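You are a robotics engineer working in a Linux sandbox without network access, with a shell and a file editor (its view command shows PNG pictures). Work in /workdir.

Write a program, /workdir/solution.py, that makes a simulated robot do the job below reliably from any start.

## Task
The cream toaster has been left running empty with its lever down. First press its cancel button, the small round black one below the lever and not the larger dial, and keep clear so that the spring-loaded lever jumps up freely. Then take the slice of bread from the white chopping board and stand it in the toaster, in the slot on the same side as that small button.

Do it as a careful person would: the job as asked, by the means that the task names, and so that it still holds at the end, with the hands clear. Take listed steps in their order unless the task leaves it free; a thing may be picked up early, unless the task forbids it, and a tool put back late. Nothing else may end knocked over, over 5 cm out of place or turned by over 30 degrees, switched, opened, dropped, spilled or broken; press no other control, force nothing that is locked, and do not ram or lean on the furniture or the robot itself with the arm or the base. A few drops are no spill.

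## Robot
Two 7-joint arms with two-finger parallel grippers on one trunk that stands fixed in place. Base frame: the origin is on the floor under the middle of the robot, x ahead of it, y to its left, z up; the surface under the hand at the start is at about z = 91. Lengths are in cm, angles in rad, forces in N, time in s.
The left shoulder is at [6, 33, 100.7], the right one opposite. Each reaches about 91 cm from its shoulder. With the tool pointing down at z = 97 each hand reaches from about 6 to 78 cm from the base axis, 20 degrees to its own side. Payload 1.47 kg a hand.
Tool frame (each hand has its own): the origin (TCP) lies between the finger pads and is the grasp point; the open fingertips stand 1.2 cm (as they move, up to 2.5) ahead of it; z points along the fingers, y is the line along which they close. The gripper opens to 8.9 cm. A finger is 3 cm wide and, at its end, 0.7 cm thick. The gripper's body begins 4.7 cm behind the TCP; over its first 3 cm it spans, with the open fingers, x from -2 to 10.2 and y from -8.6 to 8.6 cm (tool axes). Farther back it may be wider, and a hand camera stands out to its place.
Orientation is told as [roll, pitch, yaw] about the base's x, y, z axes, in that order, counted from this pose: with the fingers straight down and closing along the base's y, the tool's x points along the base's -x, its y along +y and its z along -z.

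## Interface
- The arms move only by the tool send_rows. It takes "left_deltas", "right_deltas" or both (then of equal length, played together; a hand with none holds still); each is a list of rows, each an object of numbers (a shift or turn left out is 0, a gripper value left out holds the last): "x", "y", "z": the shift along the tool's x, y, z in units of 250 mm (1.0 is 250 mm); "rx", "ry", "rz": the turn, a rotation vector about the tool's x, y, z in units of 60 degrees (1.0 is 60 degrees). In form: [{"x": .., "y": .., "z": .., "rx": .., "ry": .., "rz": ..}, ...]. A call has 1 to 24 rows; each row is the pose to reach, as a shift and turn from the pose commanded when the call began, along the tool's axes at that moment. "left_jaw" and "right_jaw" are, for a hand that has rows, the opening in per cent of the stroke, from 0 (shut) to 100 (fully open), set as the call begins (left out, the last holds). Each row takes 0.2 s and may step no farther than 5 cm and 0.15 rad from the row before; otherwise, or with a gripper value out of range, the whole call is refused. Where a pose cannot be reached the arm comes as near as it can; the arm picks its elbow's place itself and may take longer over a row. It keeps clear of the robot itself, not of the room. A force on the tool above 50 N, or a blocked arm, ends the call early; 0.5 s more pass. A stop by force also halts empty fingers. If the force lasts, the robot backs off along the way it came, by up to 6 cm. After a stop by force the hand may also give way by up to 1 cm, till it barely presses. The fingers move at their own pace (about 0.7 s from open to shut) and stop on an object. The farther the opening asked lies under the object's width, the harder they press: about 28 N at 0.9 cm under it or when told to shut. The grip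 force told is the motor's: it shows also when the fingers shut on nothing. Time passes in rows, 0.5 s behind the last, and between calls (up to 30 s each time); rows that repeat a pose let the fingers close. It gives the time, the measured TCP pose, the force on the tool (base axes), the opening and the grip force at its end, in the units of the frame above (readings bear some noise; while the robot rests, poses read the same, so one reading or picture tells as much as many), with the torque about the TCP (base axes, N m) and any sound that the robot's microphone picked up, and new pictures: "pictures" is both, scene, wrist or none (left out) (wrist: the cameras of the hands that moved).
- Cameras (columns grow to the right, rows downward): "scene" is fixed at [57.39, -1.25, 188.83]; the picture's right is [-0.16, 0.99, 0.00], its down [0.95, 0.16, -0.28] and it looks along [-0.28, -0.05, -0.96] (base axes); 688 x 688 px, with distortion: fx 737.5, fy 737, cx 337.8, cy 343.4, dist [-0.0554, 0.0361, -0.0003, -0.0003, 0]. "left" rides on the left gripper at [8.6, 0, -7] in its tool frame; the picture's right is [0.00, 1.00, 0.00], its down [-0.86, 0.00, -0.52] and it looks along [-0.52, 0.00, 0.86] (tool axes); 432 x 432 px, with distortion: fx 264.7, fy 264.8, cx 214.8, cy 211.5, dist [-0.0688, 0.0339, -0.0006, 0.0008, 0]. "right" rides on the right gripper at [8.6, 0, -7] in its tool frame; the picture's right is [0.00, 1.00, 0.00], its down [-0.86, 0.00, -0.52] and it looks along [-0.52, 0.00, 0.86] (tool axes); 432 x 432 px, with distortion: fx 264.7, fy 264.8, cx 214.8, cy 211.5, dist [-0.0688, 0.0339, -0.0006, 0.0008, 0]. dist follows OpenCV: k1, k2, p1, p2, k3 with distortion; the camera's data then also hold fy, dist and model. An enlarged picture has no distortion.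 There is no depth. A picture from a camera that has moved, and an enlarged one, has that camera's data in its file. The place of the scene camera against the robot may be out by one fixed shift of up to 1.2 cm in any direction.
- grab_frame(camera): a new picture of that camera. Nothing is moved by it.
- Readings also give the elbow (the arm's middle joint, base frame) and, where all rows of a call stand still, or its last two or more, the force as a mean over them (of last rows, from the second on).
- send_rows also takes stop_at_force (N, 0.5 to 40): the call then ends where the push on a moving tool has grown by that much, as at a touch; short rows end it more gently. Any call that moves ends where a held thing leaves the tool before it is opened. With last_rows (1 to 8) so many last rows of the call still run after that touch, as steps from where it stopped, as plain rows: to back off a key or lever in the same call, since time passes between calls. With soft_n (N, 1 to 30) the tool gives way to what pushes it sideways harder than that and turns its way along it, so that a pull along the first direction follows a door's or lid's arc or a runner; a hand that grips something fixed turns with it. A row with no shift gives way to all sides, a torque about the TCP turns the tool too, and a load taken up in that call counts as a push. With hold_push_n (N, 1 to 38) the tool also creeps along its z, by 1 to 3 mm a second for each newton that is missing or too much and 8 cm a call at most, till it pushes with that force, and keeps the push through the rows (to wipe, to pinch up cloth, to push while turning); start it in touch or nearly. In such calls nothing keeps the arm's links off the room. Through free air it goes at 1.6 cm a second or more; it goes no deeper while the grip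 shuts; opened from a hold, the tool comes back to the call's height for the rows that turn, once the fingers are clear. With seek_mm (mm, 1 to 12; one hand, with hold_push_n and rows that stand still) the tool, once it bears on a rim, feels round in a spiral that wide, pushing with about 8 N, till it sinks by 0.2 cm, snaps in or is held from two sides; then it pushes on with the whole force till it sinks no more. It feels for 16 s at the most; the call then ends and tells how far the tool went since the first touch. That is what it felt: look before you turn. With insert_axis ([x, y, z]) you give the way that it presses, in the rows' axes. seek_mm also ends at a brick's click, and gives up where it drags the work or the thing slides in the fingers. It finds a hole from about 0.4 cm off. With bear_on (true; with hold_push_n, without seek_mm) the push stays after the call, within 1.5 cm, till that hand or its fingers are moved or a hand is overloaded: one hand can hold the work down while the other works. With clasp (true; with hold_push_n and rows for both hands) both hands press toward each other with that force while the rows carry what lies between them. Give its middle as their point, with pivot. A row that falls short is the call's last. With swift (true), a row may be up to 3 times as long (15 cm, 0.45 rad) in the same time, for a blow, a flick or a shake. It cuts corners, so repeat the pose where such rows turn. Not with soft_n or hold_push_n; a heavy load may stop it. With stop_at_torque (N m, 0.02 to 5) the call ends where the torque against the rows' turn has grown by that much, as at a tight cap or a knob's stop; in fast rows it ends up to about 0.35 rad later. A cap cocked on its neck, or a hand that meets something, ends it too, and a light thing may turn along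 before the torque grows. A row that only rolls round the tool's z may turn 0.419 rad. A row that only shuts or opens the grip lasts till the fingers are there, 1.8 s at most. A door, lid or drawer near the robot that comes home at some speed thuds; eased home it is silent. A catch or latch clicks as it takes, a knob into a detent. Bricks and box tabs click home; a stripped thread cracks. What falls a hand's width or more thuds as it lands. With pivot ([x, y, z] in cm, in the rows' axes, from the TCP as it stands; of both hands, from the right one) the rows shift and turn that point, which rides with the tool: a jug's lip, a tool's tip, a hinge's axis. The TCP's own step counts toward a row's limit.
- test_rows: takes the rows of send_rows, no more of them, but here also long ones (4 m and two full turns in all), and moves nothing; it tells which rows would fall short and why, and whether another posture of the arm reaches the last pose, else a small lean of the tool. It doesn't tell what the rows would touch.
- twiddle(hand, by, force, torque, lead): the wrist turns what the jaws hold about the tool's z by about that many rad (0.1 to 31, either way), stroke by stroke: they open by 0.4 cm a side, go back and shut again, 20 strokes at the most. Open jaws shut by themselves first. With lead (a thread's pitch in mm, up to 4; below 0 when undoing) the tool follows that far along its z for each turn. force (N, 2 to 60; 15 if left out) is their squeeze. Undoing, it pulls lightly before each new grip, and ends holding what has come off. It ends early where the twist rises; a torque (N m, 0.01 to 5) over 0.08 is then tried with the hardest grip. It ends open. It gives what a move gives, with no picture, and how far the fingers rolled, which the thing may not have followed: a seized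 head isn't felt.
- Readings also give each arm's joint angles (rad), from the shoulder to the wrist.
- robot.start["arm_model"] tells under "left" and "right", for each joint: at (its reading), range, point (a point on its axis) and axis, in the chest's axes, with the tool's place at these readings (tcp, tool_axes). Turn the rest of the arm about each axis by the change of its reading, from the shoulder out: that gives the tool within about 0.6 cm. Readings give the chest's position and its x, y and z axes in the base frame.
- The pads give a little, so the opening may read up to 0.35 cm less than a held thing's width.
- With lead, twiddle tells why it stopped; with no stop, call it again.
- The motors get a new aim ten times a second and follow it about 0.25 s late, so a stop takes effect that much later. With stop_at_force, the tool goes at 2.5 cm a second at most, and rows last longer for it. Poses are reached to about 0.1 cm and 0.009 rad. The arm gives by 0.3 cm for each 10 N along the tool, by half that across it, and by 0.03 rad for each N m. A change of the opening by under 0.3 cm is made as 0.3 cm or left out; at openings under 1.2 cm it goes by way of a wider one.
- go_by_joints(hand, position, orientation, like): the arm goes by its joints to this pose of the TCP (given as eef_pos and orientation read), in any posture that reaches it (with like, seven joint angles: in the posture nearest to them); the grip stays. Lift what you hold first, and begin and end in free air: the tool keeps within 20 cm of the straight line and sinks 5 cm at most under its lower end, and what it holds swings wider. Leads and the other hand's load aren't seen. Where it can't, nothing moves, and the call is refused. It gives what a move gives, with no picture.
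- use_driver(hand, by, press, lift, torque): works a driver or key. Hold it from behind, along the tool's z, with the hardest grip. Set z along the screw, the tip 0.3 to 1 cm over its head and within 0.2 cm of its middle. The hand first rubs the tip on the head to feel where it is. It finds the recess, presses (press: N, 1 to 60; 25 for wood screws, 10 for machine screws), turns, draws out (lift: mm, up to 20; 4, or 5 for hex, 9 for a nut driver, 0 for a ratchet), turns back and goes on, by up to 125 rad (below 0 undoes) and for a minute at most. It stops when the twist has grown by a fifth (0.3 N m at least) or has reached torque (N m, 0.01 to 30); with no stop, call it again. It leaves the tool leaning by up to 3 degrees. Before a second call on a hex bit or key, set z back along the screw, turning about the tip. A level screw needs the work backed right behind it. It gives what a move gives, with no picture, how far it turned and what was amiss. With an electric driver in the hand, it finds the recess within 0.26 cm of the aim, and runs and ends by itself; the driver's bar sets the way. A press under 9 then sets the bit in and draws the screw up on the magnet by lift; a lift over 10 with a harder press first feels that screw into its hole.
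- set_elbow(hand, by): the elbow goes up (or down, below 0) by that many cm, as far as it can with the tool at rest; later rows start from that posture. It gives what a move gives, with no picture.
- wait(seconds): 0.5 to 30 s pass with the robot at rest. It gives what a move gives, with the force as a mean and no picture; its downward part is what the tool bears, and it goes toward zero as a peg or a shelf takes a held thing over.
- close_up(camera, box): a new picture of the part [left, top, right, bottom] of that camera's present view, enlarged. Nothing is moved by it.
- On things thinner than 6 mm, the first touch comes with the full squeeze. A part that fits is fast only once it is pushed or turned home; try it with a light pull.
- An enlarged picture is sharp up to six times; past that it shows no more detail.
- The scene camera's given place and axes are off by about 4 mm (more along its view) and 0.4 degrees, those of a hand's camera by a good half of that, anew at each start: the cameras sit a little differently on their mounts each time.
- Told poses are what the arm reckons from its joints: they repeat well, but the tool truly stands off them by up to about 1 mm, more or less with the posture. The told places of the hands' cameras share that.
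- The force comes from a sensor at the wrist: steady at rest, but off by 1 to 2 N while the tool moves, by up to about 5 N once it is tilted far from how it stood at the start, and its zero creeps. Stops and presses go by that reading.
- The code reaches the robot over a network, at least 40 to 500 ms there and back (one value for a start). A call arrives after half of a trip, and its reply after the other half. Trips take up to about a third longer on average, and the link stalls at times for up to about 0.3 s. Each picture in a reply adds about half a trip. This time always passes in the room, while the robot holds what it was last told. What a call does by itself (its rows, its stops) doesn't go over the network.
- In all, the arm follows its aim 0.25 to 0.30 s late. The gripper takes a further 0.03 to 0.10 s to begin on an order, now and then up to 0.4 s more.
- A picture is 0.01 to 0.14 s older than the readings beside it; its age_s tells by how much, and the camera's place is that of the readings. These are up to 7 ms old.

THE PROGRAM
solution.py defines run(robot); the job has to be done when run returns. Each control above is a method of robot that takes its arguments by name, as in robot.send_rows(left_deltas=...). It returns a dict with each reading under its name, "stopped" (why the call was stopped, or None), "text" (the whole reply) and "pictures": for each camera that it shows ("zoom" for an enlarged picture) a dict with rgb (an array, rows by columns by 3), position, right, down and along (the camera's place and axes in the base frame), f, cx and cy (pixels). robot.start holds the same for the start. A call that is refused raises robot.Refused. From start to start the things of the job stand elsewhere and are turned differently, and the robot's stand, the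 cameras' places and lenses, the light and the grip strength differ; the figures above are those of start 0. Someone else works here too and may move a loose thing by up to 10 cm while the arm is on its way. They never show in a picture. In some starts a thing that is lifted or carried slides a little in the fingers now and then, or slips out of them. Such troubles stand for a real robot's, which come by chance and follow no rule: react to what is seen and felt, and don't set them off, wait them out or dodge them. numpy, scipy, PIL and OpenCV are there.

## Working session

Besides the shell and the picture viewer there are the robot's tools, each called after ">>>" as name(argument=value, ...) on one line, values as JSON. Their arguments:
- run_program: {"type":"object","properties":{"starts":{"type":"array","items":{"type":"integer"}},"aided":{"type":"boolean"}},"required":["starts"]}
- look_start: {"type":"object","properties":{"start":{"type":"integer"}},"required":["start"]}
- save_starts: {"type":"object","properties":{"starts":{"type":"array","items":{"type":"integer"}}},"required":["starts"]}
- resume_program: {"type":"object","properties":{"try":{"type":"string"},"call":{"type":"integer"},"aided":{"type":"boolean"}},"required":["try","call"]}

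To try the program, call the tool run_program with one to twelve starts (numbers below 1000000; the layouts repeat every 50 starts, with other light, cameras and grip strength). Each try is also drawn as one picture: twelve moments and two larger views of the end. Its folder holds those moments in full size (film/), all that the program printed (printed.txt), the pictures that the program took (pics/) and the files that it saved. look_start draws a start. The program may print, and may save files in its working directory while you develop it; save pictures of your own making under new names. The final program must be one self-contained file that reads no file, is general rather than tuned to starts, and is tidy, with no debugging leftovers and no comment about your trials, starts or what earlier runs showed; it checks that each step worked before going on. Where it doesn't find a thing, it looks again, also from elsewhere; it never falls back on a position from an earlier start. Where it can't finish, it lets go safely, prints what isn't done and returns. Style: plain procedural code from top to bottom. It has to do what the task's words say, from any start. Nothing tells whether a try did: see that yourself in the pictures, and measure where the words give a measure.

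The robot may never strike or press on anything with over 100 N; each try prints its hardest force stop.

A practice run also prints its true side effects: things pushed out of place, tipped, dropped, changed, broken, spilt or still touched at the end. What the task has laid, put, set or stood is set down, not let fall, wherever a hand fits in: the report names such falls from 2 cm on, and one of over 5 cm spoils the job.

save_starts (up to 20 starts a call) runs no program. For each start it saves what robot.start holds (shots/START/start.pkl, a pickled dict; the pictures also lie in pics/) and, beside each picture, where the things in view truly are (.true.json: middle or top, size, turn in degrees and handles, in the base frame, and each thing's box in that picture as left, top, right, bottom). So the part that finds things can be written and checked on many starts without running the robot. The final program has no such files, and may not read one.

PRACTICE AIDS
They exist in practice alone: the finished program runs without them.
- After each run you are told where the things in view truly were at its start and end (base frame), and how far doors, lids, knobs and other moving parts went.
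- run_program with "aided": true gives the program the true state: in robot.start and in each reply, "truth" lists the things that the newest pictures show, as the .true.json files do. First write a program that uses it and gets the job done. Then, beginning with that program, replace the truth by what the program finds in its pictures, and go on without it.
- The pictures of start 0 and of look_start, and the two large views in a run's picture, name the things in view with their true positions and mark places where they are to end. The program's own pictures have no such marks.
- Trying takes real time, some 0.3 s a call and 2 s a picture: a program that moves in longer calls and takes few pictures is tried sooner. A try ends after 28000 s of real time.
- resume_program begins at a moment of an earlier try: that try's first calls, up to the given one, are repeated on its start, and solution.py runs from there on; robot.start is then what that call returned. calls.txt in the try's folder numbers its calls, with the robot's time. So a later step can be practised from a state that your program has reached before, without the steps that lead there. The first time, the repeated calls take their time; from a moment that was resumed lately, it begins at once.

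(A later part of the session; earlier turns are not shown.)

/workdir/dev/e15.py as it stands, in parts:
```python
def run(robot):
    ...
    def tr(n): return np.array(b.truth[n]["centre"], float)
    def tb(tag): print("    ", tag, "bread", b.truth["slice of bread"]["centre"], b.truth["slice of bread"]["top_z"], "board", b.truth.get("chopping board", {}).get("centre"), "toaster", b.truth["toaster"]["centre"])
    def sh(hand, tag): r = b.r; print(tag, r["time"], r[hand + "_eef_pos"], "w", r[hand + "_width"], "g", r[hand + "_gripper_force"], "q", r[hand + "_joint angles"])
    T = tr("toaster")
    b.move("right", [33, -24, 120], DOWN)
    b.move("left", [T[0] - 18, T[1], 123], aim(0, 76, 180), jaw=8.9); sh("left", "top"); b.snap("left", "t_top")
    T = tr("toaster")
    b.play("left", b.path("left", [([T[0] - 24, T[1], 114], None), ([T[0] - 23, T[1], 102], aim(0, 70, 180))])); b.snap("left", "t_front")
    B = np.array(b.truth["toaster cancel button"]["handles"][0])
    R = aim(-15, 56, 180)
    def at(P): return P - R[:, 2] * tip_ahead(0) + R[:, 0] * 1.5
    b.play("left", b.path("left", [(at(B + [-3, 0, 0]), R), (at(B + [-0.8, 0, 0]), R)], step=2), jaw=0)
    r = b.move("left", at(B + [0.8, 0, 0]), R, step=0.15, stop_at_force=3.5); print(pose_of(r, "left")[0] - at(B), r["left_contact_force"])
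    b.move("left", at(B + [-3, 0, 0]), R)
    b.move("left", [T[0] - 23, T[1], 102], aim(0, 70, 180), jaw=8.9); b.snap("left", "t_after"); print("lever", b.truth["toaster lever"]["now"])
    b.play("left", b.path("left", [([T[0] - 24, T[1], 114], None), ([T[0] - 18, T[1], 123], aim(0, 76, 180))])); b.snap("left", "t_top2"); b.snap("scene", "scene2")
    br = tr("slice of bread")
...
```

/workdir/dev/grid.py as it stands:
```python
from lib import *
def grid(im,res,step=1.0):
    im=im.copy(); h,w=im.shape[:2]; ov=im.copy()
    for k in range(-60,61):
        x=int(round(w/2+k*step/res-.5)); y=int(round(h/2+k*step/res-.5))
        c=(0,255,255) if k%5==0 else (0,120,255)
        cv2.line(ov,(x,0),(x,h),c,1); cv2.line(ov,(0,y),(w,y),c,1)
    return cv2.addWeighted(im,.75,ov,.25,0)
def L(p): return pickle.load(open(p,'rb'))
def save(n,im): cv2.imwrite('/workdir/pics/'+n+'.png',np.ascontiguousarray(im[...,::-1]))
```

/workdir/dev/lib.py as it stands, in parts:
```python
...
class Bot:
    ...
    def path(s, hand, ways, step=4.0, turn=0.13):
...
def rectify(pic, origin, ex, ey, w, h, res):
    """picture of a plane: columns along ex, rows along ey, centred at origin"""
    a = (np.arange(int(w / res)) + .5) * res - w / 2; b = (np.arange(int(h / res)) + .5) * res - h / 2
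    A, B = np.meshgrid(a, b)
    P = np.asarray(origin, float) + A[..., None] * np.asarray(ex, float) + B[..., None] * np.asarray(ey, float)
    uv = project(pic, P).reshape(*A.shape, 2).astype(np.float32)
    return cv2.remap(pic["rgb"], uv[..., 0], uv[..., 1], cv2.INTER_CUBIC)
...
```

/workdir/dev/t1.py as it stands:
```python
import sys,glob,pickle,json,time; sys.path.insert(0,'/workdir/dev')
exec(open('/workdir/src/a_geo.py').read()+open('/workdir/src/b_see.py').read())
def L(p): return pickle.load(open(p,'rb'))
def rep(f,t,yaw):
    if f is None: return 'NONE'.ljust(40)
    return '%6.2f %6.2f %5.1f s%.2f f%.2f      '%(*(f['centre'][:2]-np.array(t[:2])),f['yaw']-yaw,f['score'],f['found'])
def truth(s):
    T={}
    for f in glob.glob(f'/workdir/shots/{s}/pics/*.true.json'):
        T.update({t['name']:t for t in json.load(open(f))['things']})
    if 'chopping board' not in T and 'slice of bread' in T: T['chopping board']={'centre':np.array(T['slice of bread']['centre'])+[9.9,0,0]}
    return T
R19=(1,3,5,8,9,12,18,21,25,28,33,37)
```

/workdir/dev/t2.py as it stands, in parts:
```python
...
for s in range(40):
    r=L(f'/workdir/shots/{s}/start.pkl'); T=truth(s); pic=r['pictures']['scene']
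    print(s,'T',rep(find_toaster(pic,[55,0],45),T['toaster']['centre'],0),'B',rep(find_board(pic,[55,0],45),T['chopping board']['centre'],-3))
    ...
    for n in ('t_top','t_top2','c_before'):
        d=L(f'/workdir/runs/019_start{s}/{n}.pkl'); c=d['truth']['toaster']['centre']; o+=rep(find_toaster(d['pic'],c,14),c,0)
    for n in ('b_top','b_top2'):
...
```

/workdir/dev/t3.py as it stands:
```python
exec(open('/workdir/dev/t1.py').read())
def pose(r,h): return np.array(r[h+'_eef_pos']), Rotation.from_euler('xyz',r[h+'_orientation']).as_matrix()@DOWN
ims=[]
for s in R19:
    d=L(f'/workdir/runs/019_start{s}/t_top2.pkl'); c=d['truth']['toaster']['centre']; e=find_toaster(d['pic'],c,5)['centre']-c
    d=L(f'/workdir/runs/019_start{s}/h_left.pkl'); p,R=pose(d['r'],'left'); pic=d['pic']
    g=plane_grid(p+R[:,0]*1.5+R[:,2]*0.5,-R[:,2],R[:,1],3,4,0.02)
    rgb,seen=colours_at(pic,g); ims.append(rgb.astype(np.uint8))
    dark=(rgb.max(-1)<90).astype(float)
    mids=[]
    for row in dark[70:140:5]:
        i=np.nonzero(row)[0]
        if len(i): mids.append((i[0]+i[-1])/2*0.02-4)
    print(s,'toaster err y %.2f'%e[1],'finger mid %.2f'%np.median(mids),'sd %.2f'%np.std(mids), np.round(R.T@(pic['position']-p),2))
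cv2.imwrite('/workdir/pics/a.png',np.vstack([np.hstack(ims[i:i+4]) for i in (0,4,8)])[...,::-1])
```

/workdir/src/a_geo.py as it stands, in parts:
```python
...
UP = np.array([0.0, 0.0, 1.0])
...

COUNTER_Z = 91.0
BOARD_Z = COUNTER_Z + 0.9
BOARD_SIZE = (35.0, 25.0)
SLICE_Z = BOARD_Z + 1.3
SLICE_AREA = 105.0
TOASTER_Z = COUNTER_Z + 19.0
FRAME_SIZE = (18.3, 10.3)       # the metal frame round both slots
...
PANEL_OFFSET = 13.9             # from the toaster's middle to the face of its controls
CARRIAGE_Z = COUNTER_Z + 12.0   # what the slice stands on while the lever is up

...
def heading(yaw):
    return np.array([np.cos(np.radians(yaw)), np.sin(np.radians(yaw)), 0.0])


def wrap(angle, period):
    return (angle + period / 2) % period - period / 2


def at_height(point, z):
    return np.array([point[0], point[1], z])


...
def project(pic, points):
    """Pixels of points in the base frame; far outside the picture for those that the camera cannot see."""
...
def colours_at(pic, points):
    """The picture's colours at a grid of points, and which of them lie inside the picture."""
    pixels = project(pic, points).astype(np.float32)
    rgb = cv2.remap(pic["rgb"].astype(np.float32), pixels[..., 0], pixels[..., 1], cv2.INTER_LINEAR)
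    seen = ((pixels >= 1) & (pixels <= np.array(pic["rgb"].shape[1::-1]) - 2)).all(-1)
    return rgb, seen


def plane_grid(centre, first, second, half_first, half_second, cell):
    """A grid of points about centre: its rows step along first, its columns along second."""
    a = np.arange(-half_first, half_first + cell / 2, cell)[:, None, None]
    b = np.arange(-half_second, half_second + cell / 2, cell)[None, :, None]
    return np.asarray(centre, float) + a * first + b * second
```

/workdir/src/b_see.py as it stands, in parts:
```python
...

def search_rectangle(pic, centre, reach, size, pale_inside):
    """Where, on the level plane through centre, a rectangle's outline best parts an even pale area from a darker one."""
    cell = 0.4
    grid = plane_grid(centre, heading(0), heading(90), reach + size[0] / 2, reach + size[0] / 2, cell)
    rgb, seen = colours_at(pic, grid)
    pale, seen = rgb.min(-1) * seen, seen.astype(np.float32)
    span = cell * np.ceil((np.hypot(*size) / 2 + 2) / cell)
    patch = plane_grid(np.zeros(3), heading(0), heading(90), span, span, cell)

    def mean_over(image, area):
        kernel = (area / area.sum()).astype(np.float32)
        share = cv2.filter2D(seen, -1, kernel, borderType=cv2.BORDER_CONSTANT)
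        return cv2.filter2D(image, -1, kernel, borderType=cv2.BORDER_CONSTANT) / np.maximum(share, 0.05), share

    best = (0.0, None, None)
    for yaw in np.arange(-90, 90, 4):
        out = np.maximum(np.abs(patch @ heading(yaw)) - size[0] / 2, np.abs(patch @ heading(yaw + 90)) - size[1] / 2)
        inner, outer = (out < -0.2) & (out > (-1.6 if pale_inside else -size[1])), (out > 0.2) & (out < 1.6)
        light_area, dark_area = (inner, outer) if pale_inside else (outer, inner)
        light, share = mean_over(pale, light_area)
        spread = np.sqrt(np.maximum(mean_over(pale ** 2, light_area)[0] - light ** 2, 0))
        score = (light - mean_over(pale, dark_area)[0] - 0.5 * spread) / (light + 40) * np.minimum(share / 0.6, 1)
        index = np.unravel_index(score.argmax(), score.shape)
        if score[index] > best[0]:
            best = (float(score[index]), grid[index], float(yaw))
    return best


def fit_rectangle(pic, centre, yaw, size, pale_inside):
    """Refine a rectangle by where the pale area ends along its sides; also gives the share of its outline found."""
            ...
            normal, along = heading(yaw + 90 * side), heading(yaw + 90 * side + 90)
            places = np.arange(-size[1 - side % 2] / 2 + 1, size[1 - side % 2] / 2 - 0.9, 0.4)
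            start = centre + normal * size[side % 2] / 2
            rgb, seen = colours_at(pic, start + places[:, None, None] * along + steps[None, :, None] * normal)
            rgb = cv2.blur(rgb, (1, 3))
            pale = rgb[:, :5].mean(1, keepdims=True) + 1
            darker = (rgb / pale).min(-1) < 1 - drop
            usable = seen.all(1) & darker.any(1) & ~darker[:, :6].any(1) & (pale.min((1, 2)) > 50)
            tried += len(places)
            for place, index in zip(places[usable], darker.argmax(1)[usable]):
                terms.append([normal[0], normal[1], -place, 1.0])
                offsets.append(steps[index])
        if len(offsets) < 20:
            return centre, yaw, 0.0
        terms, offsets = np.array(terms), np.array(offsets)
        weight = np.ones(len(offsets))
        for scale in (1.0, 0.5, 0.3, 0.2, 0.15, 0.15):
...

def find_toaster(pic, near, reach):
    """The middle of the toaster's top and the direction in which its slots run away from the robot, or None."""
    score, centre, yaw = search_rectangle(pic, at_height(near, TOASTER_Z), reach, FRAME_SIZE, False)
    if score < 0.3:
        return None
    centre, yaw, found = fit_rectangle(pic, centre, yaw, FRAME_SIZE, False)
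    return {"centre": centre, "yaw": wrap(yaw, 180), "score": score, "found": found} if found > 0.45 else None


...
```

View /workdir/pics/a.png

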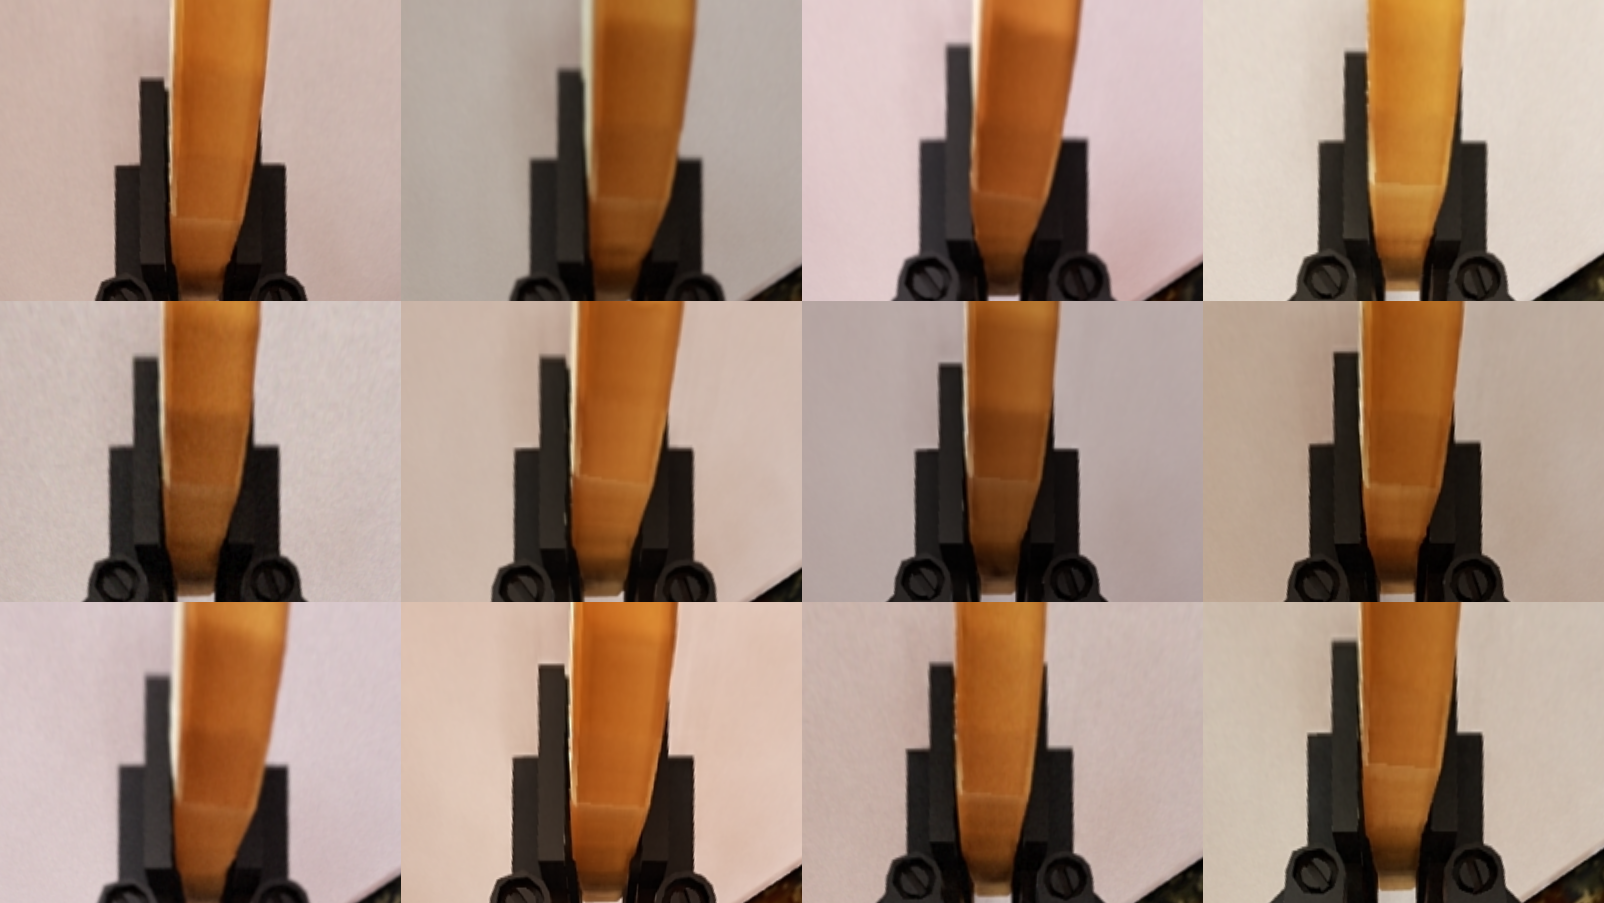

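```bash
cd /workdir; sed -i 's/dark\[70:140:5\]/dark[185:245:5]/' dev/t3.py; python3 dev/t3.py
```

```text
1 toaster err y 0.02 finger mid 0.00 sd 0.01 [ 8.56 -0.01 -7.08]
3 toaster err y 0.40 finger mid 0.30 sd 0.00 [ 8.57 -0.   -7.01]
5 toaster err y 0.12 finger mid 0.03 sd 0.00 [ 8.57 -0.   -7.08]
8 toaster err y -0.09 finger mid -0.02 sd 0.00 [ 8.58  0.   -7.03]
9 toaster err y -0.24 finger mid -0.12 sd 0.00 [ 8.53  0.01 -7.05]
12 toaster err y -0.09 finger mid 0.05 sd 0.00 [ 8.56  0.05 -7.03]
18 toaster err y -0.20 finger mid -0.11 sd 0.00 [ 8.58  0.01 -7.04]
21 toaster err y -0.16 finger mid -0.16 sd 0.01 [ 8.57  0.01 -7.06]
25 toaster err y -0.11 finger mid 0.06 sd 0.00 [ 8.57  0.03 -7.03]
28 toaster err y 0.19 finger mid 0.03 sd 0.00 [ 8.59 -0.03 -7.  ]
33 toaster err y -0.43 finger mid -0.25 sd 0.00 [ 8.55  0.01 -7.04]
37 toaster err y -0.09 finger mid -0.16 sd 0.00 [ 8.54 -0.   -7.02]
```

```bash
cd /workdir; python3 - <<'E'
import sys,glob; sys.path.insert(0,'dev')
from grid import *
rows=[];row2=[]
for s in (1,3,8,37,5,28):
    row=[]
    for n in ('t_front','t_after'):
        d=L(f'runs/019_start{s}/{n}.pkl'); T=d['truth']['toaster']['centre']
        im=rectify(d['pic'],[T[0]-13.7,T[1],98],[0,-1,0],[0,0,-1],14,14,0.05)
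        row.append(grid(im,0.05))
    for n in ('t_top','t_top2'):
        d=L(f'runs/019_start{s}/{n}.pkl'); T=d['truth']['toaster']['centre']
        im=rectify(d['pic'],[T[0]-13.7,T[1],103],[0,-1,0],[0,0,-1],14,14,0.05)
        row.append(im)
    rows.append(np.vstack(row))
save('a',np.hstack(rows)); print(d['pic']['position'],T, L(f'runs/019_start{s}/t_front.pkl')['pic']['position'])
E
```

```text
[ 30.25  20.05 127.76] [58.2, 20.0, 100.5] [ 24.81  20.01 105.69]
```

View /workdir/pics/a.png

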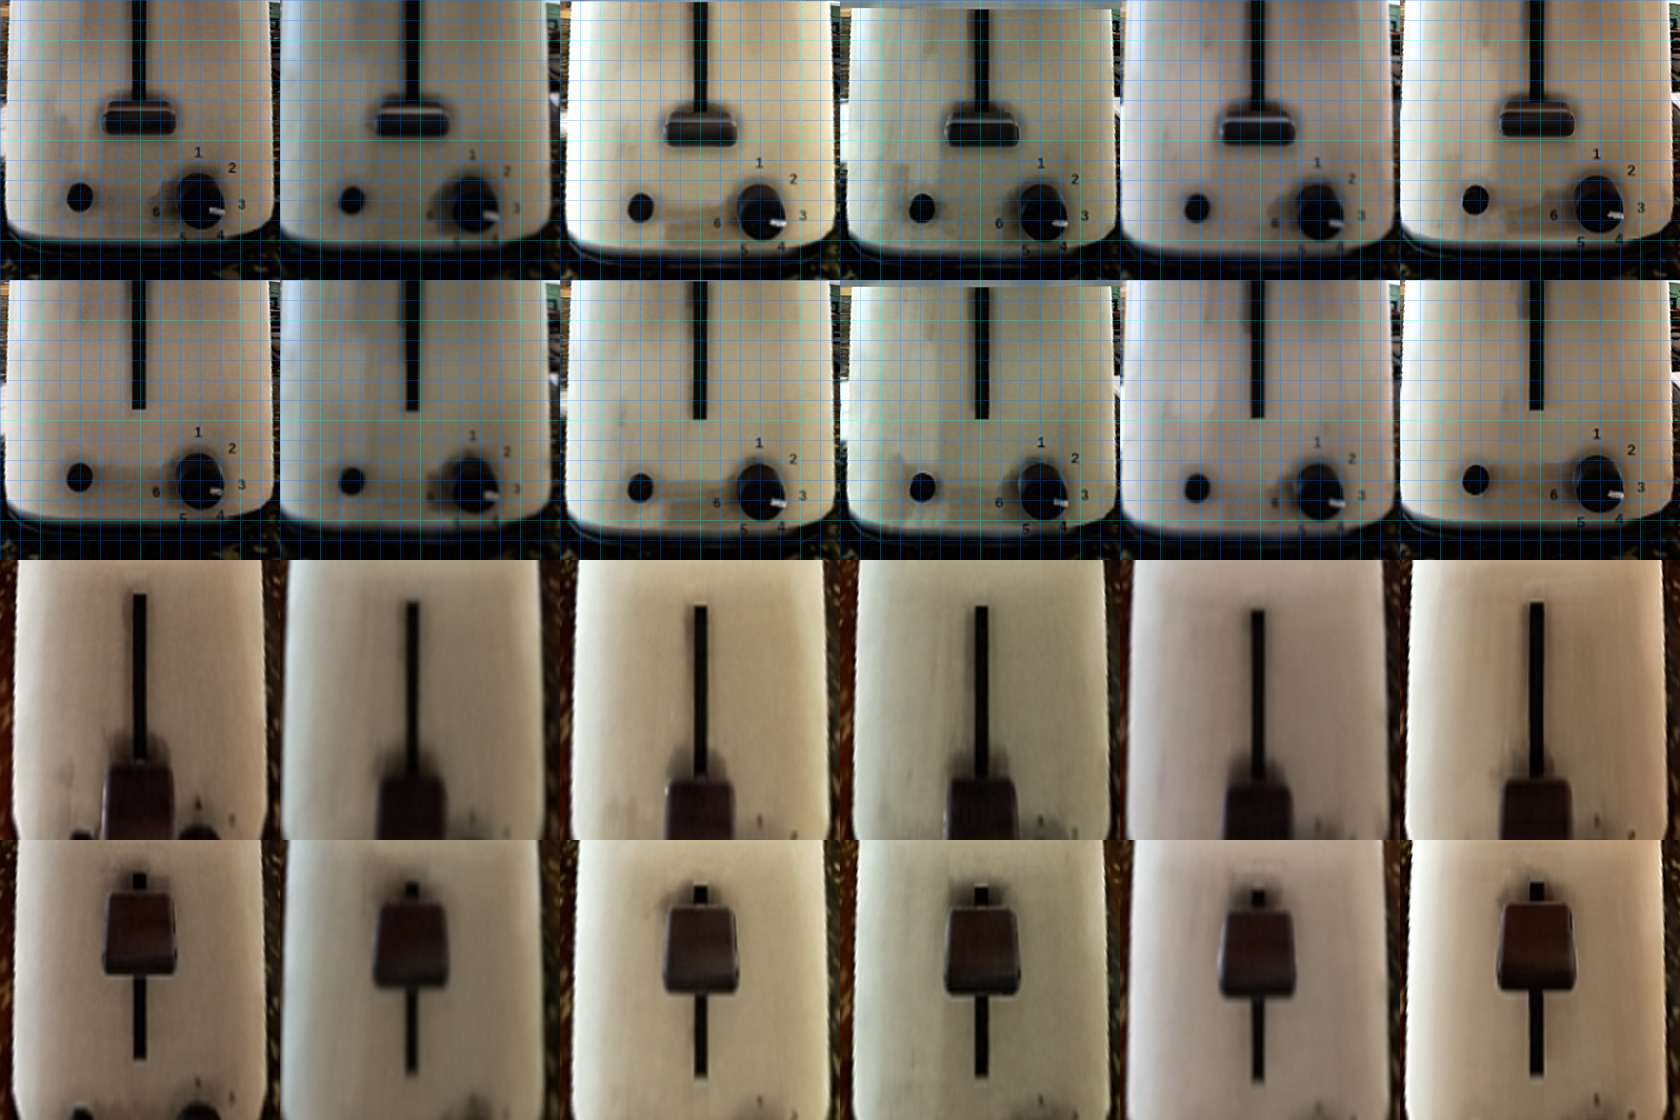

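```bash
cd /workdir; python3 - <<'E'
import re
s=open('src/b_see.py').read()
s=s.replace('''def search_rectangle(pic, centre, reach, size, pale_inside):''','''def search_rectangle(pic, centre, reach, yaws, size, pale_inside):''')
s=s.replace("for yaw in np.arange(-90, 90, 4):","for yaw in yaws:")
s=s.replace("np.minimum(share / 0.6, 1)","np.minimum(share / (0.35 if pale_inside else 0.7), 1)")
s=s[:s.index('def find_toaster')]
s=s.replace("tried += len(places)","tried += seen.all(1).sum()")
s+='''def find_rectangle(pic, known, z, size, pale_inside):
    """A rectangle's middle and the direction of its long side, or None; searched near its known place, if any."""
    if known is None:
        near, reach, yaws = WORK_AREA, 45, np.arange(-90, 90, 4)
    else:
        near, reach, yaws = known["centre"], 14, known["yaw"] + np.arange(-24, 25, 4)
    score, centre, yaw = search_rectangle(pic, at_height(near, z), reach, yaws, size, pale_inside)
    if score < 0.33:
        return None
    centre, yaw, found = fit_rectangle(pic, centre, yaw, size, pale_inside)
    return {"centre": centre, "yaw": wrap(yaw, 180), "score": score, "found": found} if found > 0.5 else None


def find_toaster(pic, known=None):
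    return find_rectangle(pic, known, TOASTER_Z, FRAME_SIZE, False)


def find_board(pic, known=None):
    return find_rectangle(pic, known, BOARD_Z, BOARD_SIZE, True)


def panel_point(toaster, height, out=PANEL_OFFSET):
    return at_height(toaster["centre"] - heading(toaster["yaw"]) * out, height)


def find_button(pic, toaster):
    """The smaller of the two round black controls, and its side of the toaster (1 left, -1 right), or None."""
    cell, left = 0.05, heading(toaster["yaw"] + 90)
    grid = plane_grid(panel_point(toaster, BUTTON_Z), UP, left, 2.4, 6.0, cell)
    value = colours_at(pic, grid)[0].max(-1)
    dark = (value < 0.4 * np.percentile(value, 70)).astype(np.uint8)
    dark = cv2.morphologyEx(dark, cv2.MORPH_OPEN, cv2.getStructuringElement(cv2.MORPH_ELLIPSE, (17, 17)))
    count, labels, stats, _ = cv2.connectedComponentsWithStats(dark)
    controls = []
    for label in range(1, count):
        wide, high, area = stats[label, 2:] * [cell, cell, cell ** 2]
        middle = grid[labels == label].mean(0)
        if wide < 3.5 and 0.6 < wide / high < 1.5 and abs(middle[2] - BUTTON_Z) < 1.2:
            controls.append((area, middle))
    if len(controls) != 2:
        return None
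    (small, button), (large, dial) = sorted(controls, key=lambda control: control[0])
    if not 0.6 < small < 2.4 or large < 1.8 * small:
        return None
    return at_height(button, BUTTON_Z), np.sign((button - dial) @ left)


def lever_shows_at(pic, toaster, height):
    """Whether the lever's dark knob is seen at this height, on both sides of its slit."""
    left = heading(toaster["yaw"] + 90)
    rgb, seen = colours_at(pic, plane_grid(panel_point(toaster, height, LEVER_OFFSET), UP, left, 0.2, 4.0, 0.1))
    value = rgb.max(-1).mean(0)
    return bool(seen.all() and (value < 0.55 * np.percentile(value, 75)).mean() > 0.25)


def yellowness(pic, rgb):
    """How much yellower than the picture's pale things these colours are, and how bright beside them."""
    pixels = pic["rgb"].reshape(-1, 3)[::7].astype(float)
    pale = pixels.min(1)
    white = np.median(pixels[pale > 0.7 * np.percentile(pale, 95)], axis=0)
    red, green, blue = np.moveaxis(rgb / white, -1, 0)
    return (green - blue) / (green + blue + 0.05), red


def find_slice(pic, near, reach, z=SLICE_Z):
    """The outline and middle of the slice lying flat with its top at z, and the direction of one of its sides, or None."""
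    cell = 0.08 if reach < 25 else 0.16
    grid = plane_grid(at_height(near, z), heading(0), heading(90), reach, reach, cell)
    rgb, seen = colours_at(pic, grid)
    yellow, bright = yellowness(pic, cv2.GaussianBlur(rgb, (0, 0), 0.08 / cell))
    mask = (seen & (yellow > 0.045 + 0.25 * np.clip(1 - bright, 0, 1)) & (bright > 0.55)).astype(np.uint8)
    disc = cv2.getStructuringElement(cv2.MORPH_ELLIPSE, (int(1.2 / cell) | 1,) * 2)
    filled = np.zeros_like(mask)
    cv2.drawContours(filled, cv2.findContours(mask, cv2.RETR_EXTERNAL, cv2.CHAIN_APPROX_SIMPLE)[0], -1, 1, -1)
    best = None
    for contour in cv2.findContours(cv2.morphologyEx(filled, cv2.MORPH_OPEN, disc), cv2.RETR_EXTERNAL, cv2.CHAIN_APPROX_NONE)[0]:
        area = cv2.contourArea(contour) * cell ** 2
        sides = np.array(cv2.minAreaRect(contour)[1]) * cell
        misfit = abs(area / SLICE_AREA - 1)
        if misfit < 0.25 and sides.min() > 9 and sides.max() < 14 and (best is None or misfit < best[0]):
            best = (misfit, grid[contour[:, 0, 1], contour[:, 0, 0]])
    if best is None:
        return None
    outline = best[1]
    chords = np.roll(outline, int(3 / cell), axis=0) - outline
    yaw = np.degrees(np.angle(np.exp(4j * np.arctan2(chords[:, 1], chords[:, 0])).sum())) / 4
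    axes = np.array([heading(yaw), heading(yaw + 90), UP])
    centre = ((outline @ axes.T).min(0) + (outline @ axes.T).max(0)) / 2 @ axes
    return {"centre": centre, "yaw": yaw, "outline": outline, "misfit": best[0]}

'''
open('src/b_see.py','w').write(s)
s=open('src/a_geo.py').read()
s=s.replace('''CARRIAGE_Z =''','''LEVER_OFFSET = 14.8             # and to the lever's knob
BUTTON_Z = COUNTER_Z + 3.8
LEVER_DOWN_Z, LEVER_UP_Z = COUNTER_Z + 8.8, COUNTER_Z + 16.3
CARRIAGE_Z =''')
s=s.replace('''COUNTER_Z = 91.0
''','''COUNTER_Z = 91.0
WORK_AREA = np.array([55.0, 0.0, COUNTER_Z])
''')
open('src/a_geo.py','w').write(s)
E
cat > dev/t4.py <<'E'
exec(open('/workdir/dev/t1.py').read())
def D(s,n): return L(f'/workdir/runs/019_start{s}/{n}.pkl')
def rs(f,c):
    if f is None: return 'NONE'.ljust(44)
    a=np.array([heading(f['yaw']),heading(f['yaw']+90)]); e=np.ptp(f['outline']@a.T,axis=0)
    return '%5.2f %5.2f yaw%5.1f m%.2f %.1fx%.1f    '%(*(f['centre'][:2]-np.array(c[:2])),f['yaw'],f['misfit'],*e)
for s in R19:
    d=D(s,'t_top'); c=d['truth']['toaster']['centre']; t=find_toaster(d['pic'],{'centre':c,'yaw':0})
    b=find_button(D(s,'t_front')['pic'],t)
    o=str(None if b is None else (np.round(b[0]-d['truth']['toaster cancel button']['handles'][0],2),b[1])).ljust(50)
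    for n,h in (('t_front',LEVER_DOWN_Z),('t_top',LEVER_DOWN_Z),('t_top2',LEVER_UP_Z),('t_after',LEVER_DOWN_Z),('t_top',LEVER_UP_Z),('t_top2',LEVER_DOWN_Z)): o+=str(int(lever_shows_at(D(s,n)['pic'],t,h)))
    for n in ('b_top','b_top2'):
        d=D(s,n); c=d['truth']['slice of bread']['centre']; o+='  '+rs(find_slice(d['pic'],c,18),c)
    c=d['truth']['chopping board']['centre']; o+=rep(find_board(d['pic'],{'centre':c,'yaw':0}),c,-3)
    print(s,o)
for s in range(40):
    r=L(f'/workdir/shots/{s}/start.pkl'); T=truth(s); pic=r['pictures']['scene']; b=find_board(pic)
    print(s,rs(find_slice(pic,b['centre'],24),T['slice of bread']['centre']),rep(b,T['chopping board']['centre'],-3))
E
python3 dev/t4.py
```

```text
1 (array([0.42, 0.04, 0.  ]), np.float64(1.0))      111000   0.28 -0.03 yaw  0.2 m0.04 11.4x10.8       0.36  0.00 yaw  0.0 m0.05 11.6x10.7      0.35  -0.01   0.5 s0.54 f0.74      
3 (array([0.06, 0.38, 0.  ]), np.float64(1.0))      011000   0.24 -0.05 yaw -0.2 m0.07 11.5x11.0       0.32 -0.16 yaw  0.0 m0.07 11.7x10.9      0.35  -0.19  -0.2 s0.55 f0.74      
5 (array([-0.35,  0.03,  0.  ]), np.float64(1.0))   111000  -0.07  0.15 yaw -0.2 m0.05 11.5x10.9      -0.04  0.36 yaw -0.0 m0.05 11.6x10.8      0.53   0.41   1.8 s0.53 f0.61      
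8 (array([-0.48, -0.16,  0.  ]), np.float64(1.0))   111000  -0.04 -0.08 yaw -0.0 m0.11 11.8x11.2       0.04 -0.22 yaw  0.3 m0.11 11.9x11.2      0.05  -0.03   0.2 s0.54 f0.73      
9 (array([-0.25, -0.29,  0.  ]), np.float64(1.0))   111000   0.44 -0.29 yaw -0.1 m0.04 11.4x10.8       0.48 -0.24 yaw  0.0 m0.04 11.5x10.7      1.03  -1.13  -0.1 s0.54 f0.72      
12 (array([ 0.02, -0.1 ,  0.  ]), np.float64(1.0))   111000   0.08  0.04 yaw -0.1 m0.05 11.5x10.8       0.16 -0.04 yaw -0.1 m0.06 11.7x10.8      0.17  -0.05  -0.2 s0.54 f0.74      
18 (array([-0.02, -0.28,  0.  ]), np.float64(1.0))   111000  -0.16  0.07 yaw -0.2 m0.06 11.5x10.9      -0.12  0.00 yaw  0.1 m0.06 11.6x10.9     -0.13   0.03   0.1 s0.55 f0.74      
21 (array([-0.31, -0.21,  0.  ]), np.float64(1.0))   111000   0.08 -0.17 yaw -0.1 m0.09 11.7x11.0       0.00 -0.19 yaw  0.2 m0.10 11.8x11.1      0.14  -0.11  -0.0 s0.57 f0.74      
25 (array([ 0.34, -0.05,  0.  ]), np.float64(1.0))   111000   0.20  0.23 yaw -0.2 m0.03 11.4x10.7       0.20  0.28 yaw -0.1 m0.03 11.4x10.6      0.44  -0.99   0.7 s0.54 f0.56      
28 (array([0.16, 0.2 , 0.  ]), np.float64(1.0))      111000   0.24  0.09 yaw  0.1 m0.05 11.5x10.9       0.16  0.17 yaw  0.1 m0.04 11.7x10.7      0.72  -0.72   0.0 s0.52 f0.72      
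33 (array([-0.16, -0.47,  0.  ]), np.float64(1.0))   111000  -0.00  0.11 yaw -0.2 m0.03 11.4x10.8       0.12  0.17 yaw  0.1 m0.03 11.4x10.7      0.11  -0.01   0.1 s0.53 f0.74      
37 (array([-0.38, -0.22,  0.  ]), np.float64(1.0))   111000  -0.08  0.16 yaw  0.0 m0.05 11.5x10.9      -0.05  0.14 yaw  0.4 m0.05 11.6x10.8     -0.04   0.09   0.1 s0.54 f0.74      
0 -0.75 -1.01 yaw -1.5 m0.13 11.7x11.3      -0.81  -0.80   0.7 s0.47 f0.82      
1  0.29 -0.56 yaw -0.5 m0.12 11.7x11.4       0.39  -0.61  -0.2 s0.59 f0.93      
2 NONE                                          -0.96  -0.35   0.3 s0.67 f0.94      
3  0.01 -0.88 yaw -0.5 m0.08 11.6x11.3       0.14  -0.81   0.3 s0.71 f1.00      
4  0.08 -0.00 yaw -1.0 m0.14 11.8x11.5       0.15  -0.23  -0.7 s0.65 f1.00      
5  0.76 -0.86 yaw -0.4 m0.07 11.5x11.2       0.86  -0.84   0.3 s0.66 f1.00      
6  0.69 -0.81 yaw -0.4 m0.10 11.7x11.4       0.86  -0.78   0.1 s0.68 f1.00      
7 NONE                                          -0.77  -0.30   0.2 s0.49 f0.79      
8  0.65 -0.69 yaw -0.2 m0.12 11.6x11.4       0.71  -0.72   0.2 s0.61 f0.93      
9  0.27  0.16 yaw -0.5 m0.08 11.5x11.2       0.37   0.11  -0.1 s0.70 f1.00      
10 NONE                                          -0.63   0.35   0.3 s0.71 f1.00      
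11  0.39 -1.08 yaw -0.8 m0.10 11.7x11.4       0.55  -1.16  -0.1 s0.64 f1.00      
12 -0.82  0.24 yaw -0.3 m0.07 11.5x11.0      -0.72   0.26   0.1 s0.69 f1.00      
13  0.97  0.24 yaw -1.0 m0.09 11.6x11.2       1.04   0.21  -0.2 s0.69 f1.00      
14 -0.19  0.42 yaw  0.4 m0.03 11.6x11.4      -0.05   0.28  -0.1 s0.60 f0.93      
15 -1.03 -0.44 yaw -0.8 m0.08 11.6x11.4      -0.94  -0.55  -0.3 s0.69 f1.00      
16 NONE                                          -0.91   0.15  -0.1 s0.45 f0.81      
17 -1.72  1.30 yaw -0.2 m0.05 11.4x11.0      -1.62   1.44   0.4 s0.69 f1.00      
18  0.31  0.09 yaw -4.2 m0.06 12.0x10.9       0.36  -0.10   0.1 s0.60 f0.91      
19 -1.20 -0.44 yaw -0.1 m0.08 11.7x11.0      -1.10  -0.35  -0.0 s0.67 f1.00      
20 -0.27 -0.22 yaw -0.7 m0.09 10.9x10.8      -0.54  -0.47   0.1 s0.53 f0.84      
21 NONE                                           0.87  -0.83  -0.2 s0.48 f0.77      
22  0.03 -2.30 yaw -0.5 m0.14 11.7x11.5       0.14  -2.34   0.1 s0.65 f0.96      
23 -1.21  0.09 yaw -4.4 m0.14 12.3x11.1      -1.11  -0.09  -0.3 s0.49 f0.85      
24 NONE                                          -0.17  -0.13  -0.1 s0.48 f0.79      
25 -0.93  0.69 yaw  0.0 m0.06 11.5x11.2      -0.83   0.69   0.3 s0.69 f1.00      
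26 -0.03  0.14 yaw -0.9 m0.11 11.8x11.4       0.04   0.04  -0.5 s0.60 f0.96      
27 -0.11  0.57 yaw -0.4 m0.11 11.8x11.4       0.02   0.63   0.3 s0.70 f1.00      
28 -1.21 -0.39 yaw  0.7 m0.11 11.7x11.4      -1.11  -0.35   0.6 s0.67 f1.00      
29  1.56 -0.02 yaw -0.7 m0.07 11.6x11.2       1.64   0.02   0.1 s0.63 f0.92      
30 -1.18 -1.45 yaw -0.6 m0.07 11.5x11.2      -1.07  -1.50   0.0 s0.70 f1.00      
31  0.14 -0.19 yaw -0.2 m0.07 11.5x11.2       0.16  -0.18   0.2 s0.70 f1.00      
32  1.13 -0.92 yaw -1.3 m0.12 11.8x11.5       1.38  -1.01  -0.1 s0.58 f1.00      
33  0.46 -0.29 yaw -1.0 m0.08 11.6x11.3       0.54  -0.27   0.2 s0.70 f1.00      
34  0.01  0.42 yaw  0.0 m0.07 11.4x11.3      -0.01   0.38   0.2 s0.60 f1.00      
35 -0.68 -0.74 yaw -1.5 m0.16 12.0x11.8      -0.55  -0.77  -0.1 s0.62 f0.96      
36  1.03 -0.24 yaw -1.0 m0.11 11.8x11.5       1.22  -0.34  -0.0 s0.61 f1.00      
37  0.12  0.07 yaw  0.1 m0.17 11.0x10.7      -0.02  -0.21   0.0 s0.50 f0.82      
38  0.37 -0.19 yaw -0.4 m0.08 11.6x11.1       0.50  -0.20  -0.1 s0.45 f0.78      
39 NONE                                           0.74  -0.57  -0.1 s0.49 f0.80      
```

```bash
cd /workdir; cat > dev/t5.py <<'E'
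exec(open('/workdir/dev/t1.py').read())
def D(s,n): return L(f'/workdir/runs/019_start{s}/{n}.pkl')
row=[];row2=[]
for s in (9,25,28,5):
    d=D(s,'b_top2'); pic=d['pic']; c=d['truth']['chopping board']['centre']; b=find_board(pic,{'centre':c,'yaw':0})
    print(search_rectangle(pic,at_height(c,BOARD_Z),14,np.arange(-24,25,4),BOARD_SIZE,True),c)
    im=pic['rgb'].copy()
    P=[b['centre']+heading(b['yaw'])*17.5*i+heading(b['yaw']+90)*12.5*j for i,j in ((1,1),(1,-1),(-1,-1),(-1,1),(1,1))]
    for a,bb in zip(P,P[1:]):
        for u,v in project(pic,a+np.linspace(0,1,60)[:,None]*(bb-a)): cv2.circle(im,(int(u),int(v)),1,(0,255,0),-1)
    row.append(im)
for s in (10,2):
    r=L(f'/workdir/shots/{s}/start.pkl'); T=truth(s); pic=r['pictures']['scene']
    rgb,seen=colours_at(pic,plane_grid(at_height(T['slice of bread']['centre'],SLICE_Z),heading(0),heading(90),10.8,10.8,0.05)); rgb=rgb[:432,:432]
    y,b=yellowness(pic,rgb)
    row2+= [rgb.astype(np.uint8),cv2.applyColorMap(np.clip(y*1000+50,0,255).astype(np.uint8),cv2.COLORMAP_JET)[...,::-1]]
cv2.imwrite('/workdir/pics/a.png',np.vstack([np.hstack(row),np.hstack(row2)])[...,::-1])
E
python3 dev/t5.py
```

```text
(0.5416673421859741, array([ 54.6, -13.8,  91.9]), 0.0) [53.7, -13.5, 91.4]
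(0.5387121438980103, array([ 67.9, -18.4,  91.9]), 0.0) [67.0, -18.5, 91.4]
(0.5245762467384338, array([58.4, -8.2, 91.9]), 0.0) [57.5, -8.3, 91.4]
(0.5272209048271179, array([ 68.9, -13.4,  91.9]), 0.0) [68.4, -13.5, 91.4]
```

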